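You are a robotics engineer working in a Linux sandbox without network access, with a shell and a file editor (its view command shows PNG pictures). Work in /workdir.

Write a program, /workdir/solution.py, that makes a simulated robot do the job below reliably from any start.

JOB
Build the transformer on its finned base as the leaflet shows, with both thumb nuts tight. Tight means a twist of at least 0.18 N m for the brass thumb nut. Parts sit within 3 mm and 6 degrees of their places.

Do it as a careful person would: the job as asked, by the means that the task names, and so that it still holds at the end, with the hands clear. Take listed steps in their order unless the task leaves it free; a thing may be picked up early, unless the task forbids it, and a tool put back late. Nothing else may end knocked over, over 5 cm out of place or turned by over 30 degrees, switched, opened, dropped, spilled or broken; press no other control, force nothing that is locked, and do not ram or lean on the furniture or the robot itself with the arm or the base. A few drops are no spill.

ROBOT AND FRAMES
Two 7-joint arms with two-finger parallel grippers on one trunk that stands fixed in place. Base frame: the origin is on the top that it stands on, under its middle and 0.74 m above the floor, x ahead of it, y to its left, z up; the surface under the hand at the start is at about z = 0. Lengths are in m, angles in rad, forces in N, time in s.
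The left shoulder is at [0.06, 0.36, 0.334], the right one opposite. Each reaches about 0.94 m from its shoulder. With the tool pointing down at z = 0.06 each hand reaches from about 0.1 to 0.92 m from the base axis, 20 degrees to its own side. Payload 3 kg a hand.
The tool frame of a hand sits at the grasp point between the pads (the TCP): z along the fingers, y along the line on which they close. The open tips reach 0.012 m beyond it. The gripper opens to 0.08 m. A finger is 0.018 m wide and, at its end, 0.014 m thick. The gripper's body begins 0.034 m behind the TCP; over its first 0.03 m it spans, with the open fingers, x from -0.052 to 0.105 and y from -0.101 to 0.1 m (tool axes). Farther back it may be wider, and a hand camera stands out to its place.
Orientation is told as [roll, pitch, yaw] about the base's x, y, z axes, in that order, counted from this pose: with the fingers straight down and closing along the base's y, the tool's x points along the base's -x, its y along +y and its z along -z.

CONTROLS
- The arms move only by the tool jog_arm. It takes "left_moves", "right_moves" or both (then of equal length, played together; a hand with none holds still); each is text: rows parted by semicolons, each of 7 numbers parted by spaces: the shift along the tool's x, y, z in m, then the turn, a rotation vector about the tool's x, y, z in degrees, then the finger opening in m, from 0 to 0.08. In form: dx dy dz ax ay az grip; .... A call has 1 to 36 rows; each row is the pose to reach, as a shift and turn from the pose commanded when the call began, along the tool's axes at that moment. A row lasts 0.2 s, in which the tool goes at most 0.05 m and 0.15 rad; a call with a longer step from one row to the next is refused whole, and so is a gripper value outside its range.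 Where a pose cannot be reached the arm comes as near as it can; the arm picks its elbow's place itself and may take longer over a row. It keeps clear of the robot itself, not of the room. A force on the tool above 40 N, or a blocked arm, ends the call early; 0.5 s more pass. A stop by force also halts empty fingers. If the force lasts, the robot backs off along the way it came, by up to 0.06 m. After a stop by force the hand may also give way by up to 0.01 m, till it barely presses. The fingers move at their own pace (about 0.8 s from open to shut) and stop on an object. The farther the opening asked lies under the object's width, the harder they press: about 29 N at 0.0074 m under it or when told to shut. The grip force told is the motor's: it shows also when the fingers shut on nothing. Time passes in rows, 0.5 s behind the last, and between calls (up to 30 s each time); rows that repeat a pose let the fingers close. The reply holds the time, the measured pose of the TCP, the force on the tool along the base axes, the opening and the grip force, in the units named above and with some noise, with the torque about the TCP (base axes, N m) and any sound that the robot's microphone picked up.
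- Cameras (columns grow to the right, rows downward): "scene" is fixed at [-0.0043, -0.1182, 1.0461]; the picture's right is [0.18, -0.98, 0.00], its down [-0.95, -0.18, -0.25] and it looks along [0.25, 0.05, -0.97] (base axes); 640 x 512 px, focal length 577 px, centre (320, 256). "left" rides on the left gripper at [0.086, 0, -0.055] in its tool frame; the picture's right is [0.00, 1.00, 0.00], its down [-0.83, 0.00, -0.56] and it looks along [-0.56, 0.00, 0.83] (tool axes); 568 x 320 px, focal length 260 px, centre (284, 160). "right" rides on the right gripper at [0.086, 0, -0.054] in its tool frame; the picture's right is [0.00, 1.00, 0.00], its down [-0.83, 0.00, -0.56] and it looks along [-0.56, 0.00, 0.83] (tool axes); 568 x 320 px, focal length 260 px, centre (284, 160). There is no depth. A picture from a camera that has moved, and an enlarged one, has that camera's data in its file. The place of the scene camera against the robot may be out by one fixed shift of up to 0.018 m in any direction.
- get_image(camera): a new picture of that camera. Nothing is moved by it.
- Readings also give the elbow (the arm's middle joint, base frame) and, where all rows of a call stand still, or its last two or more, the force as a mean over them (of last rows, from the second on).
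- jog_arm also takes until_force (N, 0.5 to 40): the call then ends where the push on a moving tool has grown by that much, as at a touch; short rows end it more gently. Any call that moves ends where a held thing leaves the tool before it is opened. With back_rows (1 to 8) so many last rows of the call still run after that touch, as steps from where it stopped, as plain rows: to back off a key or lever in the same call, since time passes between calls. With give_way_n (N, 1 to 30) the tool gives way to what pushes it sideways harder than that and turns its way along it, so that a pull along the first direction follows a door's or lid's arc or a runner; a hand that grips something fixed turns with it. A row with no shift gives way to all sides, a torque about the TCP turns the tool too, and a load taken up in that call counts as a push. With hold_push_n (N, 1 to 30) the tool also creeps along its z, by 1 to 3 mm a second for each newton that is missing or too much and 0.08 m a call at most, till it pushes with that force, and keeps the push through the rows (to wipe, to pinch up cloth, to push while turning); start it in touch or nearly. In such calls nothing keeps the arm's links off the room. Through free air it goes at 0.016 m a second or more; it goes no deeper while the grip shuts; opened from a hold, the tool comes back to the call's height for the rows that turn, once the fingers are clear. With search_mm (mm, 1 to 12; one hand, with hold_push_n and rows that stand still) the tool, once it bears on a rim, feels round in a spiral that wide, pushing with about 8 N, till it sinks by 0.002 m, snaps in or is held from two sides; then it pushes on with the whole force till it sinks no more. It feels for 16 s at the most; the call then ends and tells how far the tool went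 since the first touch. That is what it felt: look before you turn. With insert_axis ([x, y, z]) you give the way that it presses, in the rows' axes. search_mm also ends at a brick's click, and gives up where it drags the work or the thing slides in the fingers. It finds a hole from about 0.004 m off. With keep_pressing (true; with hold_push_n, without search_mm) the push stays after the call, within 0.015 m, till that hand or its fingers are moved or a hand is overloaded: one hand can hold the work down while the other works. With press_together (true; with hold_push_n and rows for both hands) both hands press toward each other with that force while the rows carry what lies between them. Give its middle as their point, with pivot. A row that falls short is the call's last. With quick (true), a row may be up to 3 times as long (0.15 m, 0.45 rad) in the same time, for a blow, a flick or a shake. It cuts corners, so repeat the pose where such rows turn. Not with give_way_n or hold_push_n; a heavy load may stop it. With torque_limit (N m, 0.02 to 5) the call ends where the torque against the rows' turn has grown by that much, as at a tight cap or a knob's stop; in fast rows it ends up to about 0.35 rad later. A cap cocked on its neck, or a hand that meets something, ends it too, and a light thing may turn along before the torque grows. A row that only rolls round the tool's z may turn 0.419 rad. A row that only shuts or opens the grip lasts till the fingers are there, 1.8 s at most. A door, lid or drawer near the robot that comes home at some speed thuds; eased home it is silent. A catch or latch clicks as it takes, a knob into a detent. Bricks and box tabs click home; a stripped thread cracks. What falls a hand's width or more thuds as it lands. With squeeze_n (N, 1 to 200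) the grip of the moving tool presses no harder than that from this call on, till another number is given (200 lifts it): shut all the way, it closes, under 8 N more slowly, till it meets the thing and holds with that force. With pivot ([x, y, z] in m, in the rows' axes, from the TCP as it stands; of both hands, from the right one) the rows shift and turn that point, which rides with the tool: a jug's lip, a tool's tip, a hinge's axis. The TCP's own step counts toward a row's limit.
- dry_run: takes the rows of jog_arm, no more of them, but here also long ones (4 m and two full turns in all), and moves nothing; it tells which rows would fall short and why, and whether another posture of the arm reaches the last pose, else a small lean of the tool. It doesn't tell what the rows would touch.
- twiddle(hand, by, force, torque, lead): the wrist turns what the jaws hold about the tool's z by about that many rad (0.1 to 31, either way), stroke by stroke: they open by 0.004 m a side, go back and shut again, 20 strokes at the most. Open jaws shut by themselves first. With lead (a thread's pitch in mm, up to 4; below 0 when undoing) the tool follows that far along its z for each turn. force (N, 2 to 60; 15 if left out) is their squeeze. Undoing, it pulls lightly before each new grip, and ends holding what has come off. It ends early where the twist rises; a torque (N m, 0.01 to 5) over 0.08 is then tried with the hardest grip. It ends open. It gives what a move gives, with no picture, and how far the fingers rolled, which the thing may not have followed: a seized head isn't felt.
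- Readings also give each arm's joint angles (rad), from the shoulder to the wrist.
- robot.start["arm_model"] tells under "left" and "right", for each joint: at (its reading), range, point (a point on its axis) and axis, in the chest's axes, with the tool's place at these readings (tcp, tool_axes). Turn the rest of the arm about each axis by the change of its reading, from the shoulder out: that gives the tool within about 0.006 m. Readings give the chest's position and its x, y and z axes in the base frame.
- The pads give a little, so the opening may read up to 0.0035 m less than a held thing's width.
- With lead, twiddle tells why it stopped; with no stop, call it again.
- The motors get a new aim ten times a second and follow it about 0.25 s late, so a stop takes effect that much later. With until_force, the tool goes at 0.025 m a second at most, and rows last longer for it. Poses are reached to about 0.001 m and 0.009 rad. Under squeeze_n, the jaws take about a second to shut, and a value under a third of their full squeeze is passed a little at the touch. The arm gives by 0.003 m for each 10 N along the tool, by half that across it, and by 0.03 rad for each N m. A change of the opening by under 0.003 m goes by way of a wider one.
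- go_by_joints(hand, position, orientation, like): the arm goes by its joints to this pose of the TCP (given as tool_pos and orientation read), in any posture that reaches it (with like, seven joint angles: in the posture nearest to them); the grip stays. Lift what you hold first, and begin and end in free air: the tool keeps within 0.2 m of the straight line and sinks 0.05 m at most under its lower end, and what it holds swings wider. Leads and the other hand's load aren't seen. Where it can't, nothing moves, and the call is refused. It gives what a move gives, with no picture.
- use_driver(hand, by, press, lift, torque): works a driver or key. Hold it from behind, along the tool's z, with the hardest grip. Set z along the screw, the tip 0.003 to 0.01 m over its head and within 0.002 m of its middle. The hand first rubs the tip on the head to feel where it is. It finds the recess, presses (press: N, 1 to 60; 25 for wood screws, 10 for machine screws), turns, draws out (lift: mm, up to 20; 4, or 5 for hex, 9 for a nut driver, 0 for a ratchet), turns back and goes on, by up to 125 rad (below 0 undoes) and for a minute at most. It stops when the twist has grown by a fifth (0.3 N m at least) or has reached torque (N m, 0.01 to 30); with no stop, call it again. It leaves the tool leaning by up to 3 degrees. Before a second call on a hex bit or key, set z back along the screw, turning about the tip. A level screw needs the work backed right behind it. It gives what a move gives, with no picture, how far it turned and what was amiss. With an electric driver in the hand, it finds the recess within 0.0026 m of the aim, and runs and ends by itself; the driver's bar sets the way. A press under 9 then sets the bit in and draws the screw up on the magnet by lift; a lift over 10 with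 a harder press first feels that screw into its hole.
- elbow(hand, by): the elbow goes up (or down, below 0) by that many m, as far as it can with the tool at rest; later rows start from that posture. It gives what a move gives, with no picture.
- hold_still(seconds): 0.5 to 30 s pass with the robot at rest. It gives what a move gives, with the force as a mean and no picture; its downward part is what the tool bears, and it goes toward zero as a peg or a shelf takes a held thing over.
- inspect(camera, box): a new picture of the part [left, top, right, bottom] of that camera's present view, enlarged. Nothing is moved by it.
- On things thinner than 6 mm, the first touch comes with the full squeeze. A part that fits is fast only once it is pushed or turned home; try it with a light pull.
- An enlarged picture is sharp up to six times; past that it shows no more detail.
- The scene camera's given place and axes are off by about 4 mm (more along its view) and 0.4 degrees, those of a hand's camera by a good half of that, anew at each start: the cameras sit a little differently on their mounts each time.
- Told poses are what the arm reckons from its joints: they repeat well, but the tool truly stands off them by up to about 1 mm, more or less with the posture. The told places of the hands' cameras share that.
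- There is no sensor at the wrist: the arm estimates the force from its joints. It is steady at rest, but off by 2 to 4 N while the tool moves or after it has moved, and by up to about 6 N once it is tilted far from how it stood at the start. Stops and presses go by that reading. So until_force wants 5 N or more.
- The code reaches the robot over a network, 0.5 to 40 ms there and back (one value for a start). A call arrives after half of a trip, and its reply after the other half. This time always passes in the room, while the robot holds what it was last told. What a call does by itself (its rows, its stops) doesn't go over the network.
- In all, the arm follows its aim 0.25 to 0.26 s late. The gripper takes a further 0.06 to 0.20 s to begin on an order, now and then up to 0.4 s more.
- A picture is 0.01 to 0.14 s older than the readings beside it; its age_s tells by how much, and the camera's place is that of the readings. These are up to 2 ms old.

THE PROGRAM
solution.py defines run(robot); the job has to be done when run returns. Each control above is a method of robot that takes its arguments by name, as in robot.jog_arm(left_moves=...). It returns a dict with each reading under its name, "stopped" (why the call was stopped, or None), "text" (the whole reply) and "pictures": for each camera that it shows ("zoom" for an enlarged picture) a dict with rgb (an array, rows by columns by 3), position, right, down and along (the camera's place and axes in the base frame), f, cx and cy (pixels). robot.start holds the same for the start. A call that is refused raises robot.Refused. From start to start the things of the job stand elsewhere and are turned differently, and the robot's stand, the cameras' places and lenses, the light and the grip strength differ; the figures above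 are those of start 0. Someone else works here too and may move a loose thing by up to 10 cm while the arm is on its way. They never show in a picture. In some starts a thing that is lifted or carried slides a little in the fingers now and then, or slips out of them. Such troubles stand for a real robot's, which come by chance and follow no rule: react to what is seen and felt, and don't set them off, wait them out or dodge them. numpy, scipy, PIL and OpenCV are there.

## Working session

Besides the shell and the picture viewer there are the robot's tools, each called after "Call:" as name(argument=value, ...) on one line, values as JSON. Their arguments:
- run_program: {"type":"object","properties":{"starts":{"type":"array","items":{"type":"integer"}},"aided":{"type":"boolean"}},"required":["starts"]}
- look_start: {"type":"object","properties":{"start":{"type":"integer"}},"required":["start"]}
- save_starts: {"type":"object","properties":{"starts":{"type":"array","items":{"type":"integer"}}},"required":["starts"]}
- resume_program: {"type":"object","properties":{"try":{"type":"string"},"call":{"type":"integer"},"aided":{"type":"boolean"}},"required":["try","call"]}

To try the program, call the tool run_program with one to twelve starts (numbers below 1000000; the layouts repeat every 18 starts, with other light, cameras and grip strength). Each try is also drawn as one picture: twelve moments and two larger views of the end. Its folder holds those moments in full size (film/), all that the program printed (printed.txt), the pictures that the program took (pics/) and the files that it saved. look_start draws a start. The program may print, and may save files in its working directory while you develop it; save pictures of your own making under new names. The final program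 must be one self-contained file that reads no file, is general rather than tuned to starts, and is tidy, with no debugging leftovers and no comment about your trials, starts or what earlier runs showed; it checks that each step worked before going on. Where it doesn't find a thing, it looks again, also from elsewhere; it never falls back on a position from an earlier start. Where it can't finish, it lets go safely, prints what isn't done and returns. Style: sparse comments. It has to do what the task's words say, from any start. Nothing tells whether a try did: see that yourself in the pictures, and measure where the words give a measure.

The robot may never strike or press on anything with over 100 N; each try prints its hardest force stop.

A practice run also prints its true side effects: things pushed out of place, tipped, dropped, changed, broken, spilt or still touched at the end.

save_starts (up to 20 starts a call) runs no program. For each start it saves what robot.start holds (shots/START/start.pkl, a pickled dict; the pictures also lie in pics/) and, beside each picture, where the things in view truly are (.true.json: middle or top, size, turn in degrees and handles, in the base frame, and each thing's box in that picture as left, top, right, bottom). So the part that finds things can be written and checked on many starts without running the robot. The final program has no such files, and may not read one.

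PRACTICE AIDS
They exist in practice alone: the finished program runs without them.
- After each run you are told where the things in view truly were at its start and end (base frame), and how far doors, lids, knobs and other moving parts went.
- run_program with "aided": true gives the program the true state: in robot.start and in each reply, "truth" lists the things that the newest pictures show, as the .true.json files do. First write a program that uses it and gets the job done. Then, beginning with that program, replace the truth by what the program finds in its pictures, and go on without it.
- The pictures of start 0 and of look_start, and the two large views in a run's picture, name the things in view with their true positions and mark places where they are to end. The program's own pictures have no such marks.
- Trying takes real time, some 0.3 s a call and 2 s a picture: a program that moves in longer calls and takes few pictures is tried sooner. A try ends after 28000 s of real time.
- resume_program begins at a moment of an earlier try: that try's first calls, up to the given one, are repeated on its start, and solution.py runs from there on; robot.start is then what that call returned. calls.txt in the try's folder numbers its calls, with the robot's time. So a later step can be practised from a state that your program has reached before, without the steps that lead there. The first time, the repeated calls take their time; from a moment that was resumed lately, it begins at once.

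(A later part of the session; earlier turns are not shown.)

```bash
cd /workdir; cat src/g_job.py
```

```text
# ---------------------------------------------------------------- the job

TIGHT = 0.18
LOOSE_GAP, OVERRUN, HOME = 0.0008, 0.0004, 0.0025
# The pads slide on the knurl before the base turns on the table: lightly squeezed, they only bring the nut home.
FULL_SQUEEZE, LIGHT_SQUEEZE, TIGHTENING_SQUEEZE = 200, 13, 29
DESCENT = THREAD / (2 * PI)


def between_pads(shape, in_hand, G):
    """Where a part comes to lie when the pads close on it: squared up and in the middle."""
    x, _, z = apply(in_hand, shape.middle)
    T = inv(G)
    return shift(*([x, 0, z] - apply(T, shape.middle))) @ T


def dragged(part):
    """The ways in which the base may have been turned along with a part on it."""
    pivot = shift(*part.T[:2, 3])
    return [pivot @ spin(z=-a) @ inv(pivot) for a in np.arange(0, .3, .04)]


def plateau(readings, count=8):
    return np.convolve(readings, np.ones(count) / count, 'valid').max() if len(readings) >= count else 0.0


class Builder:
    def __init__(self, robot):
        self.cell = Cell(robot)
        self.planner = Planner(self.cell)

    # ---- taking and laying down

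    def reach_for(self, grasp):
        """Brings the open hand round the thing, unless that turns out to lie otherwise than planned."""
        cell, arm, thing, G = self.cell, grasp.arm, grasp.thing, grasp.G
        self.planner.tried.append((arm, thing.T @ G))
        arm.go(grasp.path())
        arm.grip = grasp.opening
        cell.observe(arm)
        if thing not in cell.things or not cell.identify(arm, thing):
            return False
        if hand_gap(thing.T @ G, grasp.opening, cell.obstacles(thing)) < 0:
            return False
        arm.move(back(thing.T @ G, .035))
        cell.refit(arm, thing)
        arm.move(back(thing.T @ G, .018), .01)
        arm.feel_to(thing.T @ G)
        return True

    def pick(self, grasp):
        arm = grasp.arm
        self.grab(arm, grasp.thing, grasp.G)
        self.cell.things.remove(grasp.thing)
        arm.expect_free(arm.jog(shift(z=.006) @ back(arm.T, grasp.run_up - .006), .02))
        self.planner.tried.clear()
        self.check_load(arm)
        if grasp.place:
            self.lay_down(grasp.place)

    def drag(self, grasp):
        arm, thing = grasp.arm, grasp.thing
        if not arm.jog(shift(z=-.009) @ arm.T, .001, until_force=5)['stopped']:
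            raise Trouble(f'the {thing.shape.name} is not under the fingers')
        before = shift(z=-.002) @ arm.T
        arm.jog(before, .001)
        arm.jog(shift(*grasp.slide) @ before, .005, until_force=18)
        thing.T = shift(*(arm.T - before)[:2, 3]) @ thing.T
        arm.jog(shift(z=.012) @ arm.T, .004)
        arm.grip = .06
        arm.jog(back(arm.T, .05), .02)
        self.cell.identify(arm, thing)

    def grab(self, arm, thing, G):
        in_hand = inv(arm.T) @ thing.T
        arm.set_grip(0, squeeze_n=FULL_SQUEEZE)
        if not -.005 < arm.width - span(thing.shape, G) < .002:
            raise Trouble(f'the {thing.shape.name} is not in the grip')
        arm.load, arm.in_hand = thing, between_pads(thing.shape, in_hand, G)

    def check_load(self, arm, view=None):
        """Measures how the held part sits between the pads."""
        shape = arm.load.shape
        if view is None:
            view = self.cell.look(arm, apply(arm.T @ arm.in_hand, shape.corners + SIGNS * .006))
        best = (None, 0)
        for slide, swing in ((0, 0), (-.003, 0), (.004, 0), (0, .15), (0, -.15), (.008, 0), (.004, .3), (.004, -.3)):
            guess = view.holder @ shift(z=slide) @ spin(y=swing) @ arm.in_hand
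            stiffness = play(.002, (.05, .05, .001)) if shape.round else play(.002, (.008, .09, .008), arm.in_hand)
            T, share, _ = fit([view], shape, guess, stiffness, [(B, half + .001) for B, half in self.cell.screens()])
            if share > best[1]:
                best = (T, share)
            if best[1] > .8:
                break
        if best[1] < .5 or arm.width < .004:
            raise Trouble(f'the {shape.name} is not seen in the grip')
        arm.in_hand = inv(view.holder) @ best[0]

    def let_go(self, arm):
        arm.load = None
        arm.set_grip(arm.width + .014)

    def lay_down(self, place):
        cell, arm, thing = self.cell, place.arm, place.arm.load
        arm.go(place.path())
        try:
            self.check_load(arm)
        except Trouble:
            if arm.width < .004:
                raise
        T = shift(z=.012) @ place.thing.T @ inv(arm.in_hand)
        arm.move(shift(z=max(0, .008 - headroom(T, arm.width))) @ T)
        depth = min(apply(arm.T @ arm.in_hand, thing.shape.points)[:, 2].min() + .002, headroom(arm.T, arm.width + .014) - .002)
        arm.jog(shift(z=-depth) @ arm.T, .002, until_force=6)
        thing.T = place.rest
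        self.let_go(arm)
        cell.things.append(thing)
        arm.jog(shift(z=.01) @ back(arm.T, place.run_up), .02)
        cell.identify(arm, thing)

    # ---- seating

    def sight(self, arm, seat):
        """How far the held part's corners are from their seat, by one picture that shows both."""
        cell, corners = self.cell, arm.load.shape.corners
        view = cell.look(arm, np.vstack([apply(cell.base.T, BASE.corners * [1, 1, 0] + PLATE_TOP * UP),
                                         apply(arm.T @ arm.in_hand, corners)]))
        cell.refit(arm, cell.base, view)
        self.check_load(arm, view)
        return apply(view.holder @ arm.in_hand, corners) - apply(cell.base.T @ seat, corners)

    def line_up(self, arm, seat, height):
        for attempt in range(4):
            arm.move(shift(z=height + .0025 * (3 - attempt)) @ self.cell.base.T @ seat @ inv(arm.in_hand), .015)
            if np.abs(self.sight(arm, seat)[:, :2]).max() < .0009:
                break

    def insert(self, arm, step):
        """Pushes the held part into its seat, and tells where on the base it then is."""
        cell = self.cell
        seat = self.planner.best_seat(arm, step, arm.in_hand)[0]
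        if seat is None:
            raise Trouble('the seat is out of reach with this grip')
        arm.go(self.planner.seat_path(step, seat, arm.in_hand))
        cell.observe(arm)
        if not cell.known(BASE):
            raise Trouble('the base has been moved')
        cell.refit(arm, cell.base, reach=.006)
        self.check_load(arm)
        for attempt in range(3):
            self.line_up(arm, seat, step.entry + .003)
            arm.jog(shift(z=step.entry - .006) @ cell.base.T @ seat @ inv(arm.in_hand), .002, until_force=6)
            arm.press(np.clip(arm.squeeze / 3, 7, 12), 4 + int(step.entry / .003), give_way_n=2)
            left = self.sight(arm, seat)[:, 2]
            _p('LEFT', left * 1e3)
            if step.shape is NUT and step.entry - .005 < left.min() and left.max() < step.entry - .0007:
                return shift(z=left.mean()) @ seat
            if step.shape is not NUT and left.max() < min(.002 + .002 * attempt, step.entry - .003):
                return seat
            arm.jog(shift(z=step.entry + .008 - left.min()) @ arm.T, .004)
        raise Trouble('it does not go in')

    def set_in(self, arm, step):
        part = Thing(step.shape, self.insert(arm, step))
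        self.cell.built[step], arm.load = part, None
        if step.shape is NUT:
            self.stroke(arm, part, min(arm.roll_room()[1], 4))
            arm.move(self.centre_on(arm, step, .001), .01, .002)
        else:
            self.let_go(arm)
            arm.move(shift(z=.05) @ arm.T, .02, .008)

    def locate(self, arm, part, stiffness, rises=(0,)):
        """Where a part truly sits on the base, or None if it is not seen near its seat."""
        cell = self.cell
        view = cell.look(arm, cell.base.corners)
        cell.refit(arm, cell.base, view, changes=dragged(part))
        fits = [fit([view], part.shape, cell.base.T @ shift(z=rise) @ part.T, stiffness, cell.screens(part)) for rise in rises]
        T, share, _ = max(fits, key=lambda f: f[1])
        return inv(cell.base.T) @ T if share > .55 else None

    def find_on_base(self, arm, step):
        """Looks for a part in or over its seat from other sides; one that is not there counts as lost."""
        cell, part = self.cell, self.cell.built[step]
        for yaw in (0, -1.2, 1.2):
            if cell.face_base(arm, yaw, .35):
                T = self.locate(arm, part, play(.004, .2), np.linspace(0, step.entry, 4) + step.seat[2, 3] - part.T[2, 3])
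                _p('FOUND', None if T is None else _show(inv(step.seat) @ T))
                if T is not None:
                    return T
        del cell.built[step]
        raise Trouble('it is not in its place')

    def retake(self, arm, step, T):
        """Lifts a part that sits badly off the base again."""
        cell = self.cell
        thing = Thing(step.shape, cell.base.T @ T)
        grasps = [S @ step.grasp for S in step.shape.symmetries if (T @ S)[2, :3] @ step.seat[2, :3] > .8]
        G = next((G for G in grasps if arm.posture([shift(z=step.high) @ thing.T @ G, thing.T @ G]) is not None), None)
        if G is None:
            raise Trouble('it sits badly and is out of reach')
        arm.go([shift(z=step.high) @ thing.T @ G, thing.T @ G])
        arm.grip = span(step.shape, G) + .016
        arm.move(back(thing.T @ G, .025))
        arm.feel_to(thing.T @ G)
        self.grab(arm, thing, G)
        del cell.built[step]
        arm.expect_free(arm.jog(shift(z=step.high) @ arm.T, .005, give_way_n=2))

    def verify(self, step):
        arm, part = self.nearest_arm(), self.cell.built[step]
        T = self.locate(arm, part, play(.003, .05))
        self.withdraw(arm)
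        _p('VERIFY', None if T is None else _show(inv(part.T) @ T))
        if T is None or not same_pose(step.shape, T, part.T, .0035, .06):
            T = self.find_on_base(arm, step)
        if not same_pose(step.shape, T, part.T, .0035, .06):
            self.retake(arm, step, T)
            raise Trouble('it did not sit in its place')

    def nearest_arm(self):
        return min(self.cell.arms, key=lambda arm: np.linalg.norm(arm.T[:3, 3] - self.cell.base.middle) + (not arm.calibrated))

    def withdraw(self, arm):
        if arm.T[2, 3] < STUD_TOP + .055:
            arm.move(shift(z=STUD_TOP + .06 - arm.T[2, 3]) @ arm.T, .02, .01)

    # ---- the nuts

    def gauge(self, arm, step):
        """Measures how high a nut stands on its stud."""
        nut = self.cell.built[step]
        T = self.locate(arm, nut, play((.0003, .0003, .0015), (.01, .01, .001)), (0, -.0015))
        if T is None:
            raise Trouble('the nut is not seen on its stud')
        height = T[2, 3] - step.seat[2, 3]
        _p('NUT', _show(inv(step.seat) @ T))
        nut.T = shift(z=height) @ step.seat
        return height

    def centre_on(self, arm, step, above=0.0):
        point = apply(self.cell.base.T @ self.cell.built[step].T, step.grasp[:3, 3]) + above * UP
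        return pose(turn(righting(-arm.T[:3, 2])) @ arm.T[:3, :3], point)

    def hand_at(self, step):
        """An arm with its open hand round a nut that is on its stud."""
        cell, arm, in_hand = self.cell, self.nearest_arm(), inv(step.grasp)
        if np.linalg.norm((self.centre_on(arm, step) - arm.T)[:3, 3]) < .006:
            return arm
        options = {arm: self.planner.best_seat(arm, step, in_hand) for arm in cell.arms if arm.calibrated}
        arm = max(options, key=lambda arm: options[arm][1] * (1 + arm.busy))
        if options[arm][0] is None:
            raise Trouble('the nut is out of reach')
        path = self.planner.seat_path(step, options[arm][0], in_hand)
        arm.go(path)
        if self.locate(arm, cell.built[step], play(.001, .02), (0, -.002)) is None:
            T = self.find_on_base(arm, step)
            if not same_pose(NUT, shift(z=(step.seat - T)[2, 3]) @ T, step.seat, .003, .15):
                self.retake(arm, step, T)
                raise Trouble('the nut was not on its stud')
            cell.built[step].T = shift(z=(T - step.seat)[2, 3]) @ step.seat
            arm.go(path)
        arm.grip = NUT.size[0] + .02
        self.gauge(arm, step)
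        arm.move(self.centre_on(arm, step, .02))
        arm.feel_to(self.centre_on(arm, step))
        return arm

    def stroke(self, arm, nut, angle):
        arm.roll(angle, angle * DESCENT)
        nut.T = shift(z=-angle * DESCENT) @ nut.T
        self.let_go(arm)

    def run_down(self, arm, step, gap):
        """Spins a nut down its stud till it stands so high above the bar; below zero, till the pads slide on it."""
        starts, turned, goal = [], 0.0, np.inf
        for _ in range(80):
            arm.roll(arm.roll_room()[0])
            height = self.gauge(arm, step)
            if goal - turned > 2 * PI:
                starts.append(height + turned * DESCENT)
                goal = (np.median(starts[-3:]) - gap) / DESCENT
            if goal - turned < .3:
                return
            arm.move(self.centre_on(arm, step))
            angle = min(arm.roll_room()[1], goal - turned)
            if angle < .25 or starts[-1] - starts[0] > .004:
                break
            arm.set_grip(0, squeeze_n=LIGHT_SQUEEZE)
            self.stroke(arm, self.cell.built[step], angle)
            turned += angle
            if goal - turned < .3:
                return
        raise Trouble('the nut does not go down')

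    def wring(self, arm, step):
        """Turns a nut that is home till the pads slide on it, and tells the twist that it took."""
        cell = self.cell
        behind, ahead = arm.roll_room()
        arm.roll(max(behind, min(0, ahead - 3.2)) + .3)
        idle = np.mean([arm.roll(-.02) for _ in range(15)])
        if abs(self.gauge(arm, step)) > HOME:
            return 0.0
        arm.move(self.centre_on(arm, step))
        arm.set_grip(0, squeeze_n=TIGHTENING_SQUEEZE)
        heading, readings, changes = cell.heading, [], dragged(cell.built[step])
        for _ in range(min(8, int(arm.roll_room()[1] / .27))):
            readings += [arm.roll(.03, .00001) - idle for _ in range(9)]
            cell.refit(arm, cell.base, changes=changes)
            _p('TWIST', np.array(readings[-9:]), plateau(readings), np.degrees(np.arccos(min(1, heading @ cell.heading))))
            if plateau(readings[:-9]) >= TIGHT or heading @ cell.heading < np.cos(.1):
                break
        for _ in range(min(8, int(arm.roll_room()[1] / .15))):
            if heading @ cell.heading < np.cos(.05) or plateau(readings) > 1.7 * TIGHT:
                break
            arm.roll(.15)
            cell.refit(arm, cell.base, changes=changes)
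        self.let_go(arm)
        return plateau(readings)

    def run_on(self, step):
        """Leaves a little play under the first nut, which would otherwise lever the bar up."""
        arm = self.hand_at(step)
        self.run_down(arm, step, LOOSE_GAP)
        self.withdraw(arm)

    def tighten(self, step):
        arm = self.hand_at(step)
        for _ in range(3):
            self.run_down(arm, step, -OVERRUN)
            twist = self.wring(arm, step)
            _p('WRUNG', twist)
            if twist >= TIGHT:
                return self.withdraw(arm)
        raise Trouble(f'the twist came to only {twist:.2f} N m')

    def confirm(self, step):
        """Makes sure that a nut is still down on the bar now that the other one presses on it too."""
        arm = self.hand_at(step)
        if abs(self.gauge(arm, step)) > HOME:
            return self.tighten(step)
        self.withdraw(arm)

    # ---- the order of things

    def advance(self, step):
        """Does what is next to bring a part to its seat."""
        cell = self.cell
        arm = next((arm for arm in cell.arms if arm.load), None)
        if arm is not None and same_pose(step.shape, inv(step.grasp), arm.in_hand, .01, .3):
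            return self.set_in(arm, step)
        if arm is not None:
            return self.lay_down(self.planner.spare_place(arm))
        cell.survey((step.shape,))
        if not cell.known(step.shape):
            raise Trouble('it was not found')
        grasp = self.planner.plan(step)
        if grasp is None:
            cell.survey((step.shape,), spare=1)
            raise Trouble('no way to take hold of it')
        if not grasp.arm.calibrated:
            cell.calibrate(grasp.arm)
        elif self.reach_for(grasp):
            (self.pick if grasp.slide is None else self.drag)(grasp)

    def recover(self, step, lay_aside):
        """Takes the hands up, and notes what has left them."""
        cell = self.cell
        for arm in cell.arms:
            if arm.load and arm.width < .004:
                arm.load = None
                if cell.known(BASE) and np.linalg.norm((arm.T - cell.base.T @ step.seat)[:2, 3]) < .03:
                    cell.built[step] = Thing(step.shape, step.seat)
            if arm.busy:
                if not arm.load:
                    arm.set_grip(max(arm.width + .012, .04))
                way = UP if arm.load or arm.T[2, 2] < -.97 else unit(.2 * UP - arm.T[:3, 2])
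                if arm.T[2, 3] < .16:
                    arm.jog(shift(*way * (.17 - arm.T[2, 3])) @ arm.T, .02)
                cell.observe(arm)
            if arm.load and lay_aside:
                self.lay_down(self.planner.spare_place(arm))

    def carry_out(self, step, finish):
        cell, troubles, unsettled = self.cell, 0, False
        for _ in range(40):
            try:
                if unsettled:
                    unsettled = False
                    self.recover(step, troubles % 3 == 0)
                if troubles >= 9:
                    break
                cell.survey((BASE,))
                if not cell.known(BASE):
                    raise Trouble('the base was not found')
                if step in cell.built:
                    return finish(step)
                self.advance(step)
            except (Trouble, cell.robot.Refused) as trouble:
                print(f'{step.name}: {trouble}')
                troubles, unsettled = troubles + 1, troubles < 11
        raise Trouble('it took too many tries')

    def start(self):
        arms = self.cell.arms
        arms[0].act('jog_arm', **{arm.side + '_moves': arm.rows(shift(z=.1) @ arm.T, .03) for arm in arms})
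        self.cell.survey()

    def tasks(self):
        *stack, first, second = STEPS
        return ([(f'seat the {step.name}', step, self.verify) for step in stack] + [('put on the first nut', first, self.run_on)]
                + [(f'tighten the {step.name}', step, self.tighten) for step in (second, first)]
                + [('check the clamp', second, self.confirm)])

    def stand_clear(self):
        for arm in self.cell.arms:
            try:
                if arm.load:
                    self.lay_down(self.planner.spare_place(arm))
                arm.park()
            except (Trouble, self.cell.robot.Refused) as trouble:
                print(f'while standing clear: {trouble}')


def run(robot):
    builder = Builder(robot)
    tasks = builder.tasks()
    try:
        builder.start()
        while tasks:
            builder.carry_out(*tasks[0][1:])
            tasks.pop(0)
        print('The transformer is built and both nuts are tight.')
    except (Trouble, robot.Refused) as trouble:
        print(f'Stopped because {trouble}. Not done: {", ".join(name for name, _, _ in tasks)}.')
    builder.stand_clear()
```

```bash
cd /workdir; cat src/e_cell.py; cat my/dev.py my/p1.py
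```

```text
# ---------------------------------------------------------------- what is known of the work place

STOCK = {BASE: 1, YELLOW: 1, BLUE: 1, BAR: 1, CORE: 2, NUT: 2}
# side, the camera's x, y and z, the tool's yaw and pitch
STATIONS = [('left', .25, .2, .48, 0, .25), ('left', .27, .2, .48, 0, .7), ('right', .27, -.2, .48, 0, .7),
            ('right', .27, -.22, .48, 0, .25), ('right', .22, -.05, .42, .6, .9), ('right', .3, -.5, .45, -.5, .75),
            ('right', .45, -.4, .45, .4, .35), ('left', .22, .08, .42, -.6, .9), ('left', .3, .5, .45, .5, .75),
            ('left', .45, .5, .45, -.4, .35), ('left', .35, 0, .45, -1.2, .6)]

# A fit can settle on edges that run beside the right ones, so a poor one is begun again from these shifts.
SIDESTEPS = [(.0015 * np.cos(a), .0015 * np.sin(a)) for a in np.arange(6) * PI / 3]


class Thing:
    def __init__(self, shape, T):
        self.shape, self.T = shape, T

    @property
    def middle(self):
        return apply(self.T, self.shape.middle)

    @property
    def corners(self):
        return apply(self.T, self.shape.corners)


def camera_pose(point, distance, yaw, pitch):
    """The tool's pose that has its camera look at a point from a distance."""
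    T = tool_pose((0, 0, 0), yaw, pitch)
    return shift(*(point - apply(T, CAMERA_AT + distance * CAMERA_AXES[:, 2]))) @ T


def hand_gap(T, opening, boxes, backs=(0,)):
    """The least room round the hand at some distances behind a pose."""
    balls = hand_balls(opening)
    return (box_distance(apply(T, balls[:, :3]) - np.outer(backs, T[:3, 2])[:, None], boxes) - balls[:, 3]).min()


class Cell:
    def __init__(self, robot):
        self.robot = robot
        self.lens = {side: (*picture['rgb'].shape[1::-1], picture['f']) for side, picture in robot.start['pictures'].items()}
        self.arms = [Arm(self, side) for side in ('left', 'right')]
        self.leaflet, self.wall, self.things, self.built = None, None, [], {}
        self.stock, self.heading = STOCK, EYE[:3, 0]

    def known(self, shape):
        return [thing for thing in self.things if thing.shape is shape]

    def missing(self, shape):
        others = [*self.built.values(), *(arm.load for arm in self.arms if arm.load)]
        return self.stock[shape] - sum(thing.shape is shape for thing in self.things + others)

    @property
    def base(self):
        return self.known(BASE)[0]

    def standing(self, without=None):
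        bases = [base for base in self.known(BASE) if base is not without]
        stack = [Thing(part.shape, base.T @ part.T) for base in bases for part in self.built.values() if part is not without]
        return [thing for thing in self.things if thing is not without] + stack

    def riders(self, shape):
        return [b for part in self.built.values() for b in part.shape.boxes(part.T)] if shape is BASE else []

    def furniture(self):
        if self.leaflet is None:
            return [box(EYE, (.33, -.35, 0), (1, .55, LEAFLET_HEIGHT)), box(EYE, (.6, -2, 0), (2, 2, 2))]
        panel = [box(shift(self.wall), (-x, -2, z), (2, 2, 2)) for x, z in ((.006, -1), (DUCT_DEPTH, DUCT_BOTTOM))]
        return leaflet_boxes(self.leaflet) + panel

    def obstacles(self, without=None):
        return self.furniture() + [b for thing in self.standing(without)
                                   for b in (BASE.boxes(thing.T) if thing.shape is BASE else [thing.shape.hull(thing.T)])]

    def screens(self, without=None):
        return POST + [b for thing in self.standing(without) for b in thing.shape.boxes(thing.T)]

    # ---- looking

    def look(self, arm, points=None):
        view = arm.view(points)
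        view.load = [] if arm.load is None else arm.load.shape.boxes(view.holder @ arm.in_hand)
        boxes = POST_FOOT + view.load + ([] if self.leaflet is None else leaflet_boxes(self.leaflet))
        boxes += [box(shift(*a.kin.shoulder[:2]), (-.15, -.098, 0), (.05, .098, .02)) for a in self.arms]
        balls = [a.kin.balls(a.q, NOTHING if a is arm else a.carried()) for a in self.arms]
        view.hidden = hidden_mask(view, boxes, (np.vstack([c[0] for c, _ in balls]), np.concatenate([r for _, r in balls])))
        view.colours = colour_masks(view)
        return view

    def observe(self, arm, view=None):
        """Forgets things that are no longer where they were, and looks for those that are missing."""
        view = self.look(arm) if view is None else view
        for thing in list(self.things):
            own = thing.shape.boxes(thing.T)[:1 if thing.shape is BASE else None]
            shown = (draw(np.zeros(view.hidden.shape, np.uint8), view, own) > 0) & ~view.hidden
            area = np.prod(np.sort(thing.shape.size)[:2]) * view.pixels_per_m(thing.middle) ** 2
            if view.inside(view.project(thing.middle)) and shown.sum() > .3 * area and view.colours['any'][shown].mean() < .45:
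                self.things.remove(thing)
        for shape in STOCK:
            for spot in spots(view, shape, self.explained(view))[:4] if self.missing(shape) > 0 else []:
                if self.missing(shape) > 0:
                    close = self.look(arm, spot + SIGNS * (.015 + shape.size.max() / 2))
                    close.hidden |= self.explained(close)
                    T = recognise(close, shape, spot, self.screens() + close.load, self.riders(shape))
                    if T is not None and box_distance(apply(T, shape.middle), self.obstacles() + POST) > .003:
                        self.things.append(Thing(shape, T))
                        self.put(self.things[-1], shape.grounded(T))

    def put(self, thing, T):
        """Notes a thing's pose. The base looks the same both ways round, so it keeps the heading that it had."""
        if thing.shape is BASE:
            thing.T = level(BASE, T) @ spin(z=PI * (T[:3, 0] @ self.heading < 0))
            self.heading = thing.T[:3, 0]
        else:
            thing.T = thing.shape.grounded(level(thing.shape, T))

    def explained(self, view, without=None):
        boxes = [(T, half + .002) for thing in self.standing(without) for T, half in thing.shape.boxes(thing.T)]
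        return draw(np.zeros(view.hidden.shape, np.uint8), view, boxes) > 0

    def stations(self):
        """Takes a hand's camera to one viewpoint after another, beginning with the arm that is at work."""
        arms = {arm.side: arm for arm in self.arms}
        first = STATIONS[:4] if self.leaflet is None else sorted(STATIONS[:4], key=lambda s: not arms[s[0]].busy)
        for side, x, y, z, yaw, pitch in first + STATIONS[4:] + STATIONS[:4]:
            if arms[side].gets_to(camera_pose(np.array([x, y, z]), 0, yaw, pitch)):
                yield arms[side]

    def explore(self, stations):
        """Finds the leaflet and the back panel, which the arms have to keep off."""
        ahead, views = [self.look(arm) for arm in self.arms], []
        for arm in stations:
            views.append(self.look(arm))
            self.leaflet = find_leaflet(views)
            if self.leaflet is not None:
                self.wall = find_wall(ahead + views, self.leaflet)
                return self.observe(arm)
        raise Trouble('the leaflet was not found')

    def survey(self, wanted=tuple(STOCK), spare=0):
        """Looks round till all things of some kinds are known, and a spare one if something else may have been taken for one."""
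        self.stock = {shape: count + spare * (shape in wanted) for shape, count in STOCK.items()}
        stations = self.stations()
        if self.leaflet is None:
            self.explore(stations)
        while any(self.missing(shape) > 0 for shape in wanted) and (arm := next(stations, None)):
            self.observe(arm)

    def refit(self, arm, thing, view=None, reach=.004, changes=(EYE,)):
        """Measures a known thing anew, which may have moved in one of some ways; one that has gone is looked for."""
        view = self.look(arm, thing.corners) if view is None else view

        def better(best, guesses, enough):
            for guess in map(thing.shape.grounded, guesses):
                if best[1] < enough:
                    other = fit([view], thing.shape, guess, lying(guess), self.screens(thing) + view.load, reach, self.riders(thing.shape))
                    best = max(best, other[:2], key=lambda f: f[1])
            return best

        T, share = better((thing.T, 0), [thing.T @ change for change in changes], .75)
        T, share = better((T, share), [shift(*step) @ T for step in SIDESTEPS], .85)
        if share < .5:
            self.things.remove(thing)
            self.observe(arm)
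            raise Trouble(f'the {thing.shape.name} is not where it was')
        self.put(thing, T)

    def identify(self, arm, thing):
        """Makes sure from close by that a thing lies the way that it was thought to."""
        view = self.look(arm, thing.middle + SIGNS * (.015 + thing.shape.size.max() / 2))
        view.hidden |= self.explained(view, thing)
        T = recognise(view, thing.shape, thing.middle, self.screens(thing))
        if T is not None and not same_pose(thing.shape, T, thing.T, .01, .15):
            self.put(thing, thing.shape.grounded(T))
            return False
        changes = [EYE] if T is None else [EYE, inv(thing.T) @ nearest_turn(thing.shape, T, thing.T)]
        self.refit(arm, thing, view, .008, changes)
        return True

    def face_base(self, arm, yaw, pitch, aside=0.0):
        """Turns the hand's camera on the base from about some side, if the arm can do that."""
        heading = np.arctan2(*(self.base.middle - arm.kin.shoulder)[1::-1])
        for lean, spare in product((0, .35, -.35), (0, -.3, .3, -.6, .6)):
            T = camera_pose(apply(self.base.T, (0, 0, PLATE_TOP)), .24, heading / 2 + yaw + spare, pitch + lean) @ shift(y=aside)
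            if hand_gap(T, OPEN, self.obstacles()) > .025 and arm.gets_to(T):
                return True
        return False

    def calibrate(self, arm):
        """Finds how the hand's camera sits on its mount, from several views of the base."""
        base = self.base
        sides = ((-1.6, 0, .05), (-.8, .5, -.07), (0, 0, 0), (.8, .5, .07), (1.6, 0, -.05))
        views = [self.look(arm, base.corners + SIGNS * .015) for side in sides if self.face_base(arm, *side)]
        screens, riders, mount = self.screens(base), self.riders(BASE), arm.mount
        seen = (recognise(view, BASE, apply(base.T, (0, 0, PLATE_TOP)), screens, riders) for view in views[::-1])
        T = next((T for T in seen if T is not None), None) if len(views) > 2 else None
        for reach in (.01, .003, .003) if T is not None else ():
            T, share, change = fit(views, BASE, T, block_diag(lying(T), play(.003, .006)), screens, reach, riders)
            mount = mount @ change
            for view in views:
                view.camera = view.holder @ mount
        if T is None or share < .6:
            self.things.remove(base)
            raise Trouble('the base was not made out')
        arm.mount, arm.calibrated = mount, True
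        self.put(base, T)


# ======== development harness
import pickle as _pk, os as _os, time as _time, sys as _sys
import warnings as _w; _w.simplefilter('ignore')
np.set_printoptions(precision=2, suppress=True, linewidth=200)
_GO = open('go.txt', 'w'); _LOG = open('dev.txt', 'w'); _N = [0]; _CALLS = [0]; _NOW = [0]; _CELL = [None]
def _p(*a):
    print('[%d %.0fs]' % (_CALLS[0], _NOW[0]), *a, file=_LOG); _LOG.flush()
def _show(T): return '[%.1f %.1f %.1f|%.1f %.1f %.1f]' % (*T[:3, 3] * 1e3, *np.degrees(Rotation.from_matrix(T[:3, :3]).as_euler('xyz')))
def _overlay(v, shape, T, screens, tag):
    im = v.rgb[:, :, ::-1].copy()
    p, uv, n, vg = v.edges(shape, T, screens)
    if len(p):
        vg = vg * v.pixels_per_m(T[:3, 3]); off, st = v.find_edges(uv, n, 3 + vg); off = np.maximum(abs(off) - vg, 0)
        for (a, b), o, s in zip(uv, off, st): cv2.circle(im, (int(a * 16), int(b * 16)), 12, (255, 0, 255) if abs(o) < 1 and s > 4.5 else (0, 0, 255), -1, cv2.LINE_AA, 4)
    cv2.putText(im, '%d %s' % (_N[0], tag), (4, 14), 0, .45, (0, 255, 255), 1)
    cv2.imwrite('ov_%03d.jpg' % _N[0], im, [1, 88])
_fit = fit; _FITS = open('fits.pkl', 'wb')
_view = Arm.view
def _view2(self, *a):
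    v = _view(self, *a); v.call = _CALLS[0]; return v
Arm.view = _view2
_jog = Arm.jog
def _jog2(self, target, *a, **k):
    self._target = target
    return _jog(self, target, *a, **k)
Arm.jog = _jog2
def fit(views, shape, T, spread, screens=(), *a, **k):
    r = _fit(views, shape, T, spread, screens, *a, **k)
    who = _sys._getframe(1).f_code.co_name
    if who != 'recognise':
        _N[0] += 1
        _p('  fit#%d' % _N[0], who, shape.name, 'share %.2f' % r[1], 'n', len(views[-1].edges(shape, r[0], screens)[0]), 'd', _show(inv(T) @ r[0]), ('mount ' + _show(r[2])) if len(views) > 1 else '')
        _overlay(views[-1], shape, r[0], screens, who + ' ' + shape.name)
        _pk.dump(dict(n=_N[0], who=who, shape=shape.name, T=T, spread=spread, screens=screens, a=a, k=k, r=r, views=[(cv2.imencode('.png', v.rgb)[1], v.f, v.centre, v.holder, v.camera, v.screens) for v in views]), _FITS); _FITS.flush()
    return r
_rec = recognise
def recognise(view, shape, spot, *a, **k):
    T = _rec(view, shape, spot, *a, **k); _N[0] += 1
    _p('  recognise#%d' % _N[0], shape.name, spot.round(3) * 1e3, None if T is None else _show(T))
    _overlay(view, shape, shift(z=9) if T is None else T, (), 'rec ' + shape.name)
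    v = view
    _pk.dump(dict(n=_N[0], who='recognise', shape=shape.name, spot=spot, a=a, k=k, r=T, hidden=cv2.imencode('.png', v.hidden.astype(np.uint8))[1], views=[(cv2.imencode('.png', v.rgb)[1], v.f, v.centre, v.holder, v.camera, v.screens)]), _FITS); _FITS.flush()
    return T
_act = Arm.act
def _act2(self, control, **k):
    try: r = _act(self, control, **k)
    except Exception as e:
        _p(self.side, control, 'REFUSED', e, 'q', self.q, 'like', np.array(k.get('like', 0)), 'from', _show(self.T), 'to', np.array(k.get('position', 0)) * 1e3, np.degrees(k.get('orientation', 0))); raise
    _NOW[0] = r['time']
    if control == 'go_by_joints': print('GO', self.side, *np.round(k['like'], 2), '|', *np.round(self.q - k['like'], 2), file=_GO); _GO.flush()
    extra = {a: b for a, b in k.items() if not a.endswith('_moves') and a not in ('hand', 'position', 'orientation', 'like')}
    if 'roll' == _sys._getframe(1).f_code.co_name and ';' not in k[self.side + '_moves'] and not r['stopped'] and 'crack' not in r['text']: return r
    if control != 'go_by_joints' or r['stopped'] or np.abs(self.q - k['like']).max() > .2:
        _p(self.side, control, _sys._getframe(3).f_code.co_name + '<' + _sys._getframe(4).f_code.co_name, extra or '', 'p', (self.T[:3, 3] * 1e3).round(1), ('err ' + _show(shift(*-self._target[:3, 3]) @ self.T @ inv(pose(self._target[:3, :3])))) if control == 'jog_arm' and hasattr(self, '_target') else '', 'w %.1f' % (self.width * 1e3), 'ff', r[self.side + '_finger_force'], 'F', np.array(r[self.side + '_force']), 'q', self.q, (r['stopped'] or '')[:110], 'SHORT' if 'out of reach' in r['text'] else '')
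    if control not in ('jog_arm', 'go_by_joints', 'twiddle') or (r['stopped'] and 'until_force' not in k) or 'out of reach' in r['text'] or 'ound' in r['text'].replace('round', '') or 'crack' in r['text']: _p('TEXT', ' | '.join(l for l in r['text'].split('\n') if not l.startswith(('left_', 'right_', 'chest'))))
    return r
Arm.act = _act2
def _trace(cls, name, after=None):
    f = getattr(cls, name)
    def g(self, *a, **k):
        t = _time.process_time()
        _p('>>', name, *[getattr(x, 'name', getattr(x, 'side', '')) for x in a])
        try: r = f(self, *a, **k)
        except Trouble as e:
            _p('!!', name, e); raise
        if after: _p('<<', name, after(self, r, *a), 'cpu %.1f' % (_time.process_time() - t))
        return r
    setattr(cls, name, g)
_trace(Planner, 'plan', lambda s, r, *a: r and (r.arm.side, _show(r.thing.T), 'tool', _show(r.thing.T @ r.G @ pose(TOOL_DOWN)), r.run_up, float(round(r.merit, 2)), 'least', s.least_ease, r.slide, None if r.place is None else (_show(r.place.thing.T), 'tool', _show(r.place.thing.T @ r.G @ pose(TOOL_DOWN)))))
_trace(Cell, 'explore', lambda s, r, *a: 'wall %.4f' % s.wall)
_trace(Cell, 'calibrate', lambda s, r, arm: _show(inv(arm.nominal_mount) @ arm.mount) + ' base ' + _show(s.base.T))
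for _n in ('reach_for', 'drag', 'pick', 'insert', 'lay_down', 'verify', 'run_down', 'wring', 'recover', 'hand_at', 'retake', 'find_on_base'):
    if hasattr(Builder, _n): _trace(Builder, _n)
_press = Arm.press
def _press2(self, *a, **k):
    self._target = self.T
    return _press(self, *a, **k)
Arm.press = _press2
class _Counting:
    def __init__(self, robot): self._r = robot
    def __getattr__(self, n):
        v = getattr(self._r, n)
        if n in ('start', 'Refused'): return v
        def f(**k):
            r = v(**k)
            _CALLS[0] += 1
            return r
        return f
def _save_state(b, name):
    c = b.cell
    ix = list(STOCK)
    _pk.dump(dict(call=_CALLS[0], leaflet=c.leaflet, wall=c.wall, heading=c.heading, things=[(ix.index(t.shape), t.T) for t in c.things], built=[(STEPS.index(k), t.T) for k, t in c.built.items()],
                  arms=[(a.mount, a.calibrated, a.grip, None if a.load is None else ix.index(a.load.shape), a.in_hand) for a in c.arms],
                  start={k: v for k, v in c.robot.start.items() if k != 'truth'}), open(name + '.pkl', 'wb'))
    _p('STATE', name, _CALLS[0])
def _load_state(robot, path):
    s = _pk.load(open(path, 'rb')); ix = list(STOCK)
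    class R(_Counting):
        start = {**s['start'], **{k: v for k, v in robot.start.items() if k != 'pictures'}}
    b = Builder(R(robot)); c = b.cell; _CALLS[0] = s['call']
    c.leaflet = s['leaflet']; c.wall = s.get('wall', .625); c.heading = s.get('heading', c.heading); c.things = [Thing(ix[i], T) for i, T in s['things']]; c.built = {STEPS[i]: Thing(STEPS[i].shape, T) for i, T in s['built']}
    for a, (m, cal, g, l, ih) in zip(c.arms, s['arms']):
        a.mount, a.calibrated, a.grip, a.load, a.in_hand = m, cal, g, None if l is None else Thing(ix[l], EYE), ih
    return b
import threading as _th
def _dog():
    t0 = _time.time()
    while True:
        _time.sleep(5)
        if _time.process_time() > 1500 or _time.time() - t0 > 6000:
            print('WATCHDOG', file=_LOG); _LOG.flush(); _os._exit(3)
_th.Thread(target=_dog, daemon=True).start()

def _truth(b, side='left'):
    r = b.cell.robot.get_image(camera=side)
    return ' '.join('%s %s %.1f' % (t['name'][-4:], np.round(np.array(t['centre']) * 1e3, 1), t['yaw']) for t in r.get('truth', []) if 'nut' in t['name'] or 'base' in t['name'] or 'bar' in t['name'])
_carry = Builder.carry_out; _K = [0]
def _carry2(self, step, finish):
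    _save_state(self, 'state%d' % _K[0]); _K[0] += 1
    return _carry(self, step, finish)
Builder.carry_out = _carry2
_run = run
def run(robot):
    _run(_Counting(robot))
```

```bash
cd /workdir; cat src/b_vis.py
```

```text
# ---------------------------------------------------------------- the parts

PLATE_TOP, FRAME_TOP, STUD_TOP, STUDS = 0.026, 0.0327, 0.109, (0.047, -0.047)
CORE_HEIGHT, YOKE = 0.0325, 0.0099
NUT_HEIGHT, COLLAR, THREAD = 0.016, 0.005, 0.001
EYE, OVER, ON_SIDE, ON_END = np.eye(4), spin(x=PI), spin(x=PI / 2), spin(y=PI / 2)
SIGNS = np.array([(x, y, z) for x in (-1, 1) for y in (-1, 1) for z in (-1, 1)])


def ring(outer, inner, z0, z1):
    (a, b), (c, d) = outer, inner
    return [((-a, -b, z0), (a, -d, z1)), ((-a, d, z0), (a, b, z1)), ((-a, -d, z0), (-c, d, z1)), ((c, -d, z0), (a, d, z1))]


def block_edges(blocks, hidden=(), chamfer=0.0, bevelled=()):
    """Edge points of some blocks as rows: point, direction, the normals of the two faces, chamfer."""
    solids, rows = [box(EYE, lo, hi) for lo, hi in (*blocks, *hidden)], []
    for lo, hi in np.array(blocks):
        for along, i, j in ((0, 1, 2), (1, 0, 2), (2, 0, 1)):
            count = int((hi[along] - lo[along]) / .002)
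            for si, sj in ((-1, -1), (-1, 1), (1, -1), (1, 1)):
                t, n1, n2 = np.eye(3)[along], si * np.eye(3)[i], sj * np.eye(3)[j]
                p = np.tile(np.where(n1 + n2 > 0, hi, lo), (count, 1))
                p[:, along] = np.linspace(lo[along], hi[along], 2 * count + 1)[1::2]
                free = np.minimum(*(box_distance(p + 2e-4 * side, solids) for side in (n1 - n2, n2 - n1))) > 0
                bevel = chamfer * np.isin(p[:, 2], bevelled)
                rows.append(np.c_[p, np.tile(np.r_[t, n1, n2], (count, 1)), bevel][free])
    return np.vstack(rows)


def rim_edges(x, y, z, chamfer=0.0):
    rows = block_edges([((-x, -y, z - .001), (x, y, z))], (), chamfer, [z])
    return rows[rows[:, 2] == z]


def circle_edges(x, z, radius, outward, face):
    a = np.linspace(0, 2 * PI, int(max(14, radius * 6000)), endpoint=False)
    out = np.c_[np.cos(a), np.sin(a), 0 * a]
    return np.c_[out * radius + [x, 0, z], np.cross(UP, out), out * outward, out * 0 + UP * face, 0 * a]


class Shape:
    """A part as blocks, edges and upright rods, with its origin in the middle of its underside."""

    def __init__(self, name, colour, blocks, edges, rods=(), rests=(), folds=2, reversible=False):
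        self.name, self.colour, self.edges, self.rods, self.round = name, colour, np.vstack(edges), rods, folds > 2
        self.solids = [box(EYE, lo, hi) for lo, hi in blocks]
        self.points = np.vstack([apply(T, SIGNS * half) for T, half in self.solids])
        low, high = self.points.min(0), self.points.max(0)
        self.middle, self.size = (low + high) / 2, high - low
        self.corners = self.middle + SIGNS * self.size / 2
        self.balance = np.average([T[:3, 3] for T, _ in self.solids], 0, [half.prod() for _, half in self.solids])
        self.painted = self.solids
        centred = shift(*-self.middle)
        self.rests = [self.grounded(R @ centred) for R in (EYE, *rests)]
        self.symmetries = [inv(centred) @ spin(z=2 * PI * k / folds) @ R @ centred
                           for R in (EYE, OVER)[:1 + reversible] for k in range(folds)]

    def grounded(self, T):
        return shift(z=-apply(T, self.points)[:, 2].min()) @ T

    def outline(self, eye):
        """Points, directions and vagueness of the edges that face an eye given in the part's own frame."""
        p, t, n1, n2, chamfer = np.split(self.edges, [3, 6, 9, 12], axis=1)
        a, b = dot(eye - p, n1)[:, None], dot(eye - p, n2)[:, None]
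        both = (a > 0) & (b > 0)
        p = p - chamfer * np.where(both, (n1 + n2) / 2, np.where((a > 0) == (a + b > 0), n1, n2))
        facing = ((a > 0) | (b > 0))[:, 0]
        points, directions, vague = [p[facing]], [t[facing]], (.7 * chamfer * both)[facing, 0]
        for x, radius, z0, z1 in self.rods:
            offset = (eye - [x, 0, 0]) * [1, 1, 0]
            k = min(radius / max(np.linalg.norm(offset), 1e-6), 1.0)
            z = np.arange(z0, z1, .002)[:, None] * UP
            for side in (-1, 1):
                points.append(z + [x, 0, 0] + radius * (k * unit(offset) + side * np.sqrt(1 - k * k) * np.cross(UP, unit(offset))))
                directions.append(z * 0 + UP)
        points = np.vstack(points)
        return points, np.vstack(directions), np.pad(vague, (0, len(points) - len(vague)))

    def boxes(self, T):
        return moved(T, self.solids)

    def hull(self, T):
        return T @ shift(*self.middle), self.size / 2

    def balls(self, T):
        counts = np.ceil(self.size / .018).astype(int)
        steps = self.size / counts
        centres = self.middle - self.size / 2 + (np.array(list(np.ndindex(*counts))) + .5) * steps
        return np.c_[apply(T, centres), np.full(len(centres), np.linalg.norm(steps) / 2.4)]


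def core_shape():
    legs = ((-.03257, -.0225), (-.0098, .0098), (.0225, .03257))
    blocks = [((-.03257, -.0135, 0), (.03257, .0135, YOKE))] + [((a, -.0135, YOKE), (b, .0135, CORE_HEIGHT)) for a, b in legs]
    return Shape('core', 'grey', blocks, [block_edges(blocks, (), .001, [CORE_HEIGHT])], rests=(OVER, ON_SIDE, ON_END))


def coil_shape(colour, height):
    flange, hole, thick = (.02157, .0262), (.0102, .0139), .0012
    flanges = ring(flange, hole, height - thick, height) + ring(flange, hole, 0, thick)
    winding = ring((.0205, .025), hole, thick, height - thick)
    return Shape(colour + ' coil', colour, flanges + winding, [block_edges(flanges, winding)], rests=(ON_SIDE, ON_END), reversible=True)


def bar_shape():
    blocks = [((-.059, -.01, 0), (.059, .01, .01))]
    holes = [circle_edges(x, z, .0037, -1, face) for x in STUDS for z, face in ((0, -1), (.01, 1))]
    return Shape('clamp bar', 'red', blocks, [block_edges(blocks, (), .0008, [0, .01])] + holes, rests=(ON_SIDE,), reversible=True)


def nut_shape():
    blocks = [((-x, -y, z0), (x, y, z1)) for x, y, z0, z1 in (
        (.009, .009, COLLAR, NUT_HEIGHT), (.013, .004, COLLAR + .001, .0145), (.004, .013, COLLAR + .001, .0145),
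        (.0053, .0053, 0, COLLAR), (.007, .0027, 0, COLLAR), (.0027, .007, 0, COLLAR))]
    circles = [circle_edges(0, z, radius, 0, face) for z, radius, face in (
        (NUT_HEIGHT, .0118, 1), (NUT_HEIGHT, .0032, 1), (COLLAR, .0118, -1), (0, .0075, -1), (0, .0032, -1))]
    return Shape('nut', 'brass', blocks, circles, [(0, .013, .007, .015)], (OVER, ON_SIDE, spin(x=.75)), folds=12)


def base_shape():
    blocks = ([((-.0686, -.0434, 0), (.0686, .0434, PLATE_TOP))] + ring((.036, .017), (.0329, .0139), PLATE_TOP, FRAME_TOP)
              + [((x - .0019, -.0019, PLATE_TOP), (x + .0019, .0019, STUD_TOP)) for x in STUDS])
    edges = [rim_edges(.07, .0448, PLATE_TOP, .0014), rim_edges(.036, .017, PLATE_TOP), rim_edges(.036, .017, FRAME_TOP),
             rim_edges(.0329, .0139, PLATE_TOP)] + [circle_edges(x, STUD_TOP, .0021, 0, 1) for x in STUDS]
    shape = Shape('base', 'any', blocks, edges, [(x, *rod) for x in STUDS for rod in ((.0028, .036, .092), (.003, .094, .108))])
    shape.painted = [box(EYE, (-.07, -.045, PLATE_TOP - .003), (.07, .045, PLATE_TOP))]
    return shape


CORE, YELLOW, BLUE = core_shape(), coil_shape('yellow', .017), coil_shape('blue', .027)
BAR, NUT, BASE = bar_shape(), nut_shape(), base_shape()


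# ---------------------------------------------------------------- vision

def finger_boxes(T, opening):
    half = opening / 2
    spans = (((-.0105, half - .001, -.01), (.0105, half + .0155, .0135)), ((-.012, half + .002, -.04), (.012, half + .028, -.006)))
    return [box(T @ spin(z=a), lo, hi) for a in (0, PI) for lo, hi in spans]


def blocked(points, eye, boxes):
    hit = np.zeros(len(points), bool)
    for T, half in boxes:
        p = (points - T[:3, 3]) @ T[:3, :3]
        d = (eye - T[:3, 3]) @ T[:3, :3] - p
        d[np.abs(d) < 1e-12] = 1e-12
        half = np.maximum(half - 1.5e-4, 0)
        a, b = (-half - p) / d, (half - p) / d
        enter, leave = np.minimum(a, b).max(1), np.maximum(a, b).min(1)
        hit |= (leave > np.maximum(enter, .0015 / np.linalg.norm(d, axis=1))) & (enter < 1)
    return hit


class View:
    """A picture with the pose of the tool that carries its camera (or of a fixed camera) and that camera's mount."""

    def __init__(self, picture, holder, mount=EYE, screens=()):
        self.rgb = picture['rgb']
        self.image = cv2.GaussianBlur(self.rgb.astype(np.float32), (0, 0), .7)
        self.light = cv2.GaussianBlur(255 * (self.rgb.astype(np.float32) / 255) ** 2.2, (0, 0), .7)
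        self.f, self.centre = picture['f'], np.array([picture['cx'], picture['cy']]) - .5
        self.holder, self.camera, self.screens = holder, holder @ mount, list(screens)
        self.limit = np.array(self.rgb.shape[1::-1]) - 1

    @property
    def eye(self):
        return self.camera[:3, 3]

    def project(self, points, camera=None):
        camera = self.camera if camera is None else camera
        q = (points - camera[:3, 3]) @ camera[:3, :3]
        return self.centre + self.f * q[..., :2] / np.maximum(q[..., 2:], 1e-3)

    def inside(self, uv, border=2):
        return ((uv > border) & (uv < self.limit - border)).all(-1)

    def ground(self, uv, z):
        """Where the rays through pixels meet the level z."""
        q = (np.asarray(uv) - self.centre) / self.f
        rays = np.concatenate([q, np.ones_like(q[..., :1])], -1) @ self.camera[:3, :3].T
        return self.eye + rays * (z - self.eye[2]) / np.minimum(rays[..., 2:], -1e-3)

    def pixels_per_m(self, point):
        return self.f / max((point - self.eye) @ self.camera[:3, 2], .02)

    def edges(self, shape, T, screens=()):
        """The part's edge points that this view shows: own coordinates, pixels, normals and vagueness."""
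        p, t, vague = shape.outline(apply(inv(T), self.eye))
        world = apply(T, p)
        uv = self.project(world)
        along = self.project(apply(T, p + 1e-4 * t)) - uv
        keep = self.inside(uv) & (np.linalg.norm(along, axis=1) > 2.5e-5 * self.pixels_per_m(T[:3, 3]))
        keep[keep] = ~blocked(world[keep], self.eye, shape.boxes(T) + list(screens) + self.screens)
        along = unit(along[keep])
        return p[keep], uv[keep], np.c_[-along[:, 1], along[:, 0]], vague[keep]

    def find_edges(self, uv, normals, reach):
        """Offsets along the normals to the likeliest edge within reach (pixels), and its strength."""
        most = np.max(reach)
        step = max(.5, most / 14)
        image = self.light if step <= .7 else cv2.GaussianBlur(self.light, (0, 0), step * .8)
        s = np.arange(-np.ceil(most / step) - 2, np.ceil(most / step) + 2.5) * step
        profile = 0
        for k in (-3, 0, 3):
            g = (uv + k * step * normals[:, ::-1] * [1, -1])[:, None] + s[:, None] * normals[:, None]
            profile = profile + cv2.remap(image, g.astype(np.float32), None, cv2.INTER_LINEAR, borderMode=cv2.BORDER_REPLICATE) / 3
        slope = np.linalg.norm(profile[:, 2:] - profile[:, :-2], axis=2)
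        slope *= (100 / (profile.mean((1, 2))[:, None] + 4)) ** .7
        middle, s = slope[:, 1:-1], s[2:-2]
        peak = (middle >= slope[:, :-2]) & (middle > slope[:, 2:])
        far = np.abs(s) / np.reshape(reach, (-1, 1))
        merit = peak * (far < 1.1) * (np.minimum(middle, 22) + .08 * middle) * np.exp(-far ** 2)
        i, k = np.arange(len(uv)), merit.argmax(1)
        a, b, c = slope[i, k], slope[i, k + 1], slope[i, k + 2]
        return s[k] + step * np.clip(.5 * (a - c) / np.minimum(a - 2 * b + c, -1e-6), -1, 1), b * (merit.max(1) > 0)


def nudge(T, d, centre=np.zeros(3)):
    """The pose shifted by d[:3] and turned by d[3:] about a point, all in its own axes."""
    R = turn(d[3:6])
    return T @ pose(R, d[:3] + centre - R @ centre)


def play(shifts, turns, axes=EYE):
    """The stiffness of a pose that is known to so much along and about some axes, for a part that has the given pose in them."""
    return block_diag(*(axes[:3, :3].T * np.broadcast_to(s, 3) ** -2.0 @ axes[:3, :3] for s in (shifts, turns)))


def fit(views, shape, T, stiffness, screens=(), reach=.003, riders=()):
    """Fits a part's pose to the edges in some views; twelve rows of stiffness free the camera's mount too.

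    Screens are boxes that hide edges, and so are riders, which are given in the part's own frame.
    Returns the pose, the share of the edge points that the pictures bear out, and the mount's change.
    """
    prior, x, free = T, np.zeros(12), len(stiffness)
    cameras = [v.camera for v in views]
    for scale in (1, .7, .5, .35, .25, .18, .12, .1, .1):
        data, agree = [], []
        for view, camera in zip(views, cameras):
            view.camera = nudge(camera, x[6:])
            now = nudge(prior, x, shape.middle)
            p, uv, normals, vague = view.edges(shape, now, [*screens, *moved(now, riders)])
            if len(p) < 12:
                continue
            density = view.pixels_per_m(T[:3, 3])
            span = max(2.0, max(scale * reach, .0004) * density)
            offset, strength = view.find_edges(uv, normals, span + vague * density)
            weight = np.clip((strength - 3) / 12, 0, 1) * min(1, 60 / len(p))
            data.append((view, camera, p, uv + offset[:, None] * normals, normals, weight, max(.35, span / 5) + 2 * vague * density))
            agree.append((strength > 4.5) & (np.abs(offset) < max(.9, .0003 * density) + vague * density))
        if not data:
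            share = 0.0
            break
        share = np.concatenate(agree).mean()

        def misses(y):
            P = nudge(prior, y, shape.middle)
            return np.concatenate([dot(v.project(apply(P, p), nudge(c, y[6:])) - uv, n) / s for v, c, p, uv, n, _, s in data])

        weight = np.concatenate([d[5] for d in data])
        r = misses(x)
        J = np.array([misses(x + 1e-6 * e) - r for e in np.eye(12)[:free]]).T / 1e-6
        step = np.zeros(free)
        for _ in range(6):
            w = weight / (1 + (r + J @ step) ** 2)
            step = -np.linalg.solve(J.T @ (w[:, None] * J) + stiffness, J.T @ (w * r) + stiffness @ x[:free])
        x[:free] += step
    for view, camera in zip(views, cameras):
        view.camera = camera
    return nudge(prior, x, shape.middle), share, nudge(EYE, x[6:])
```

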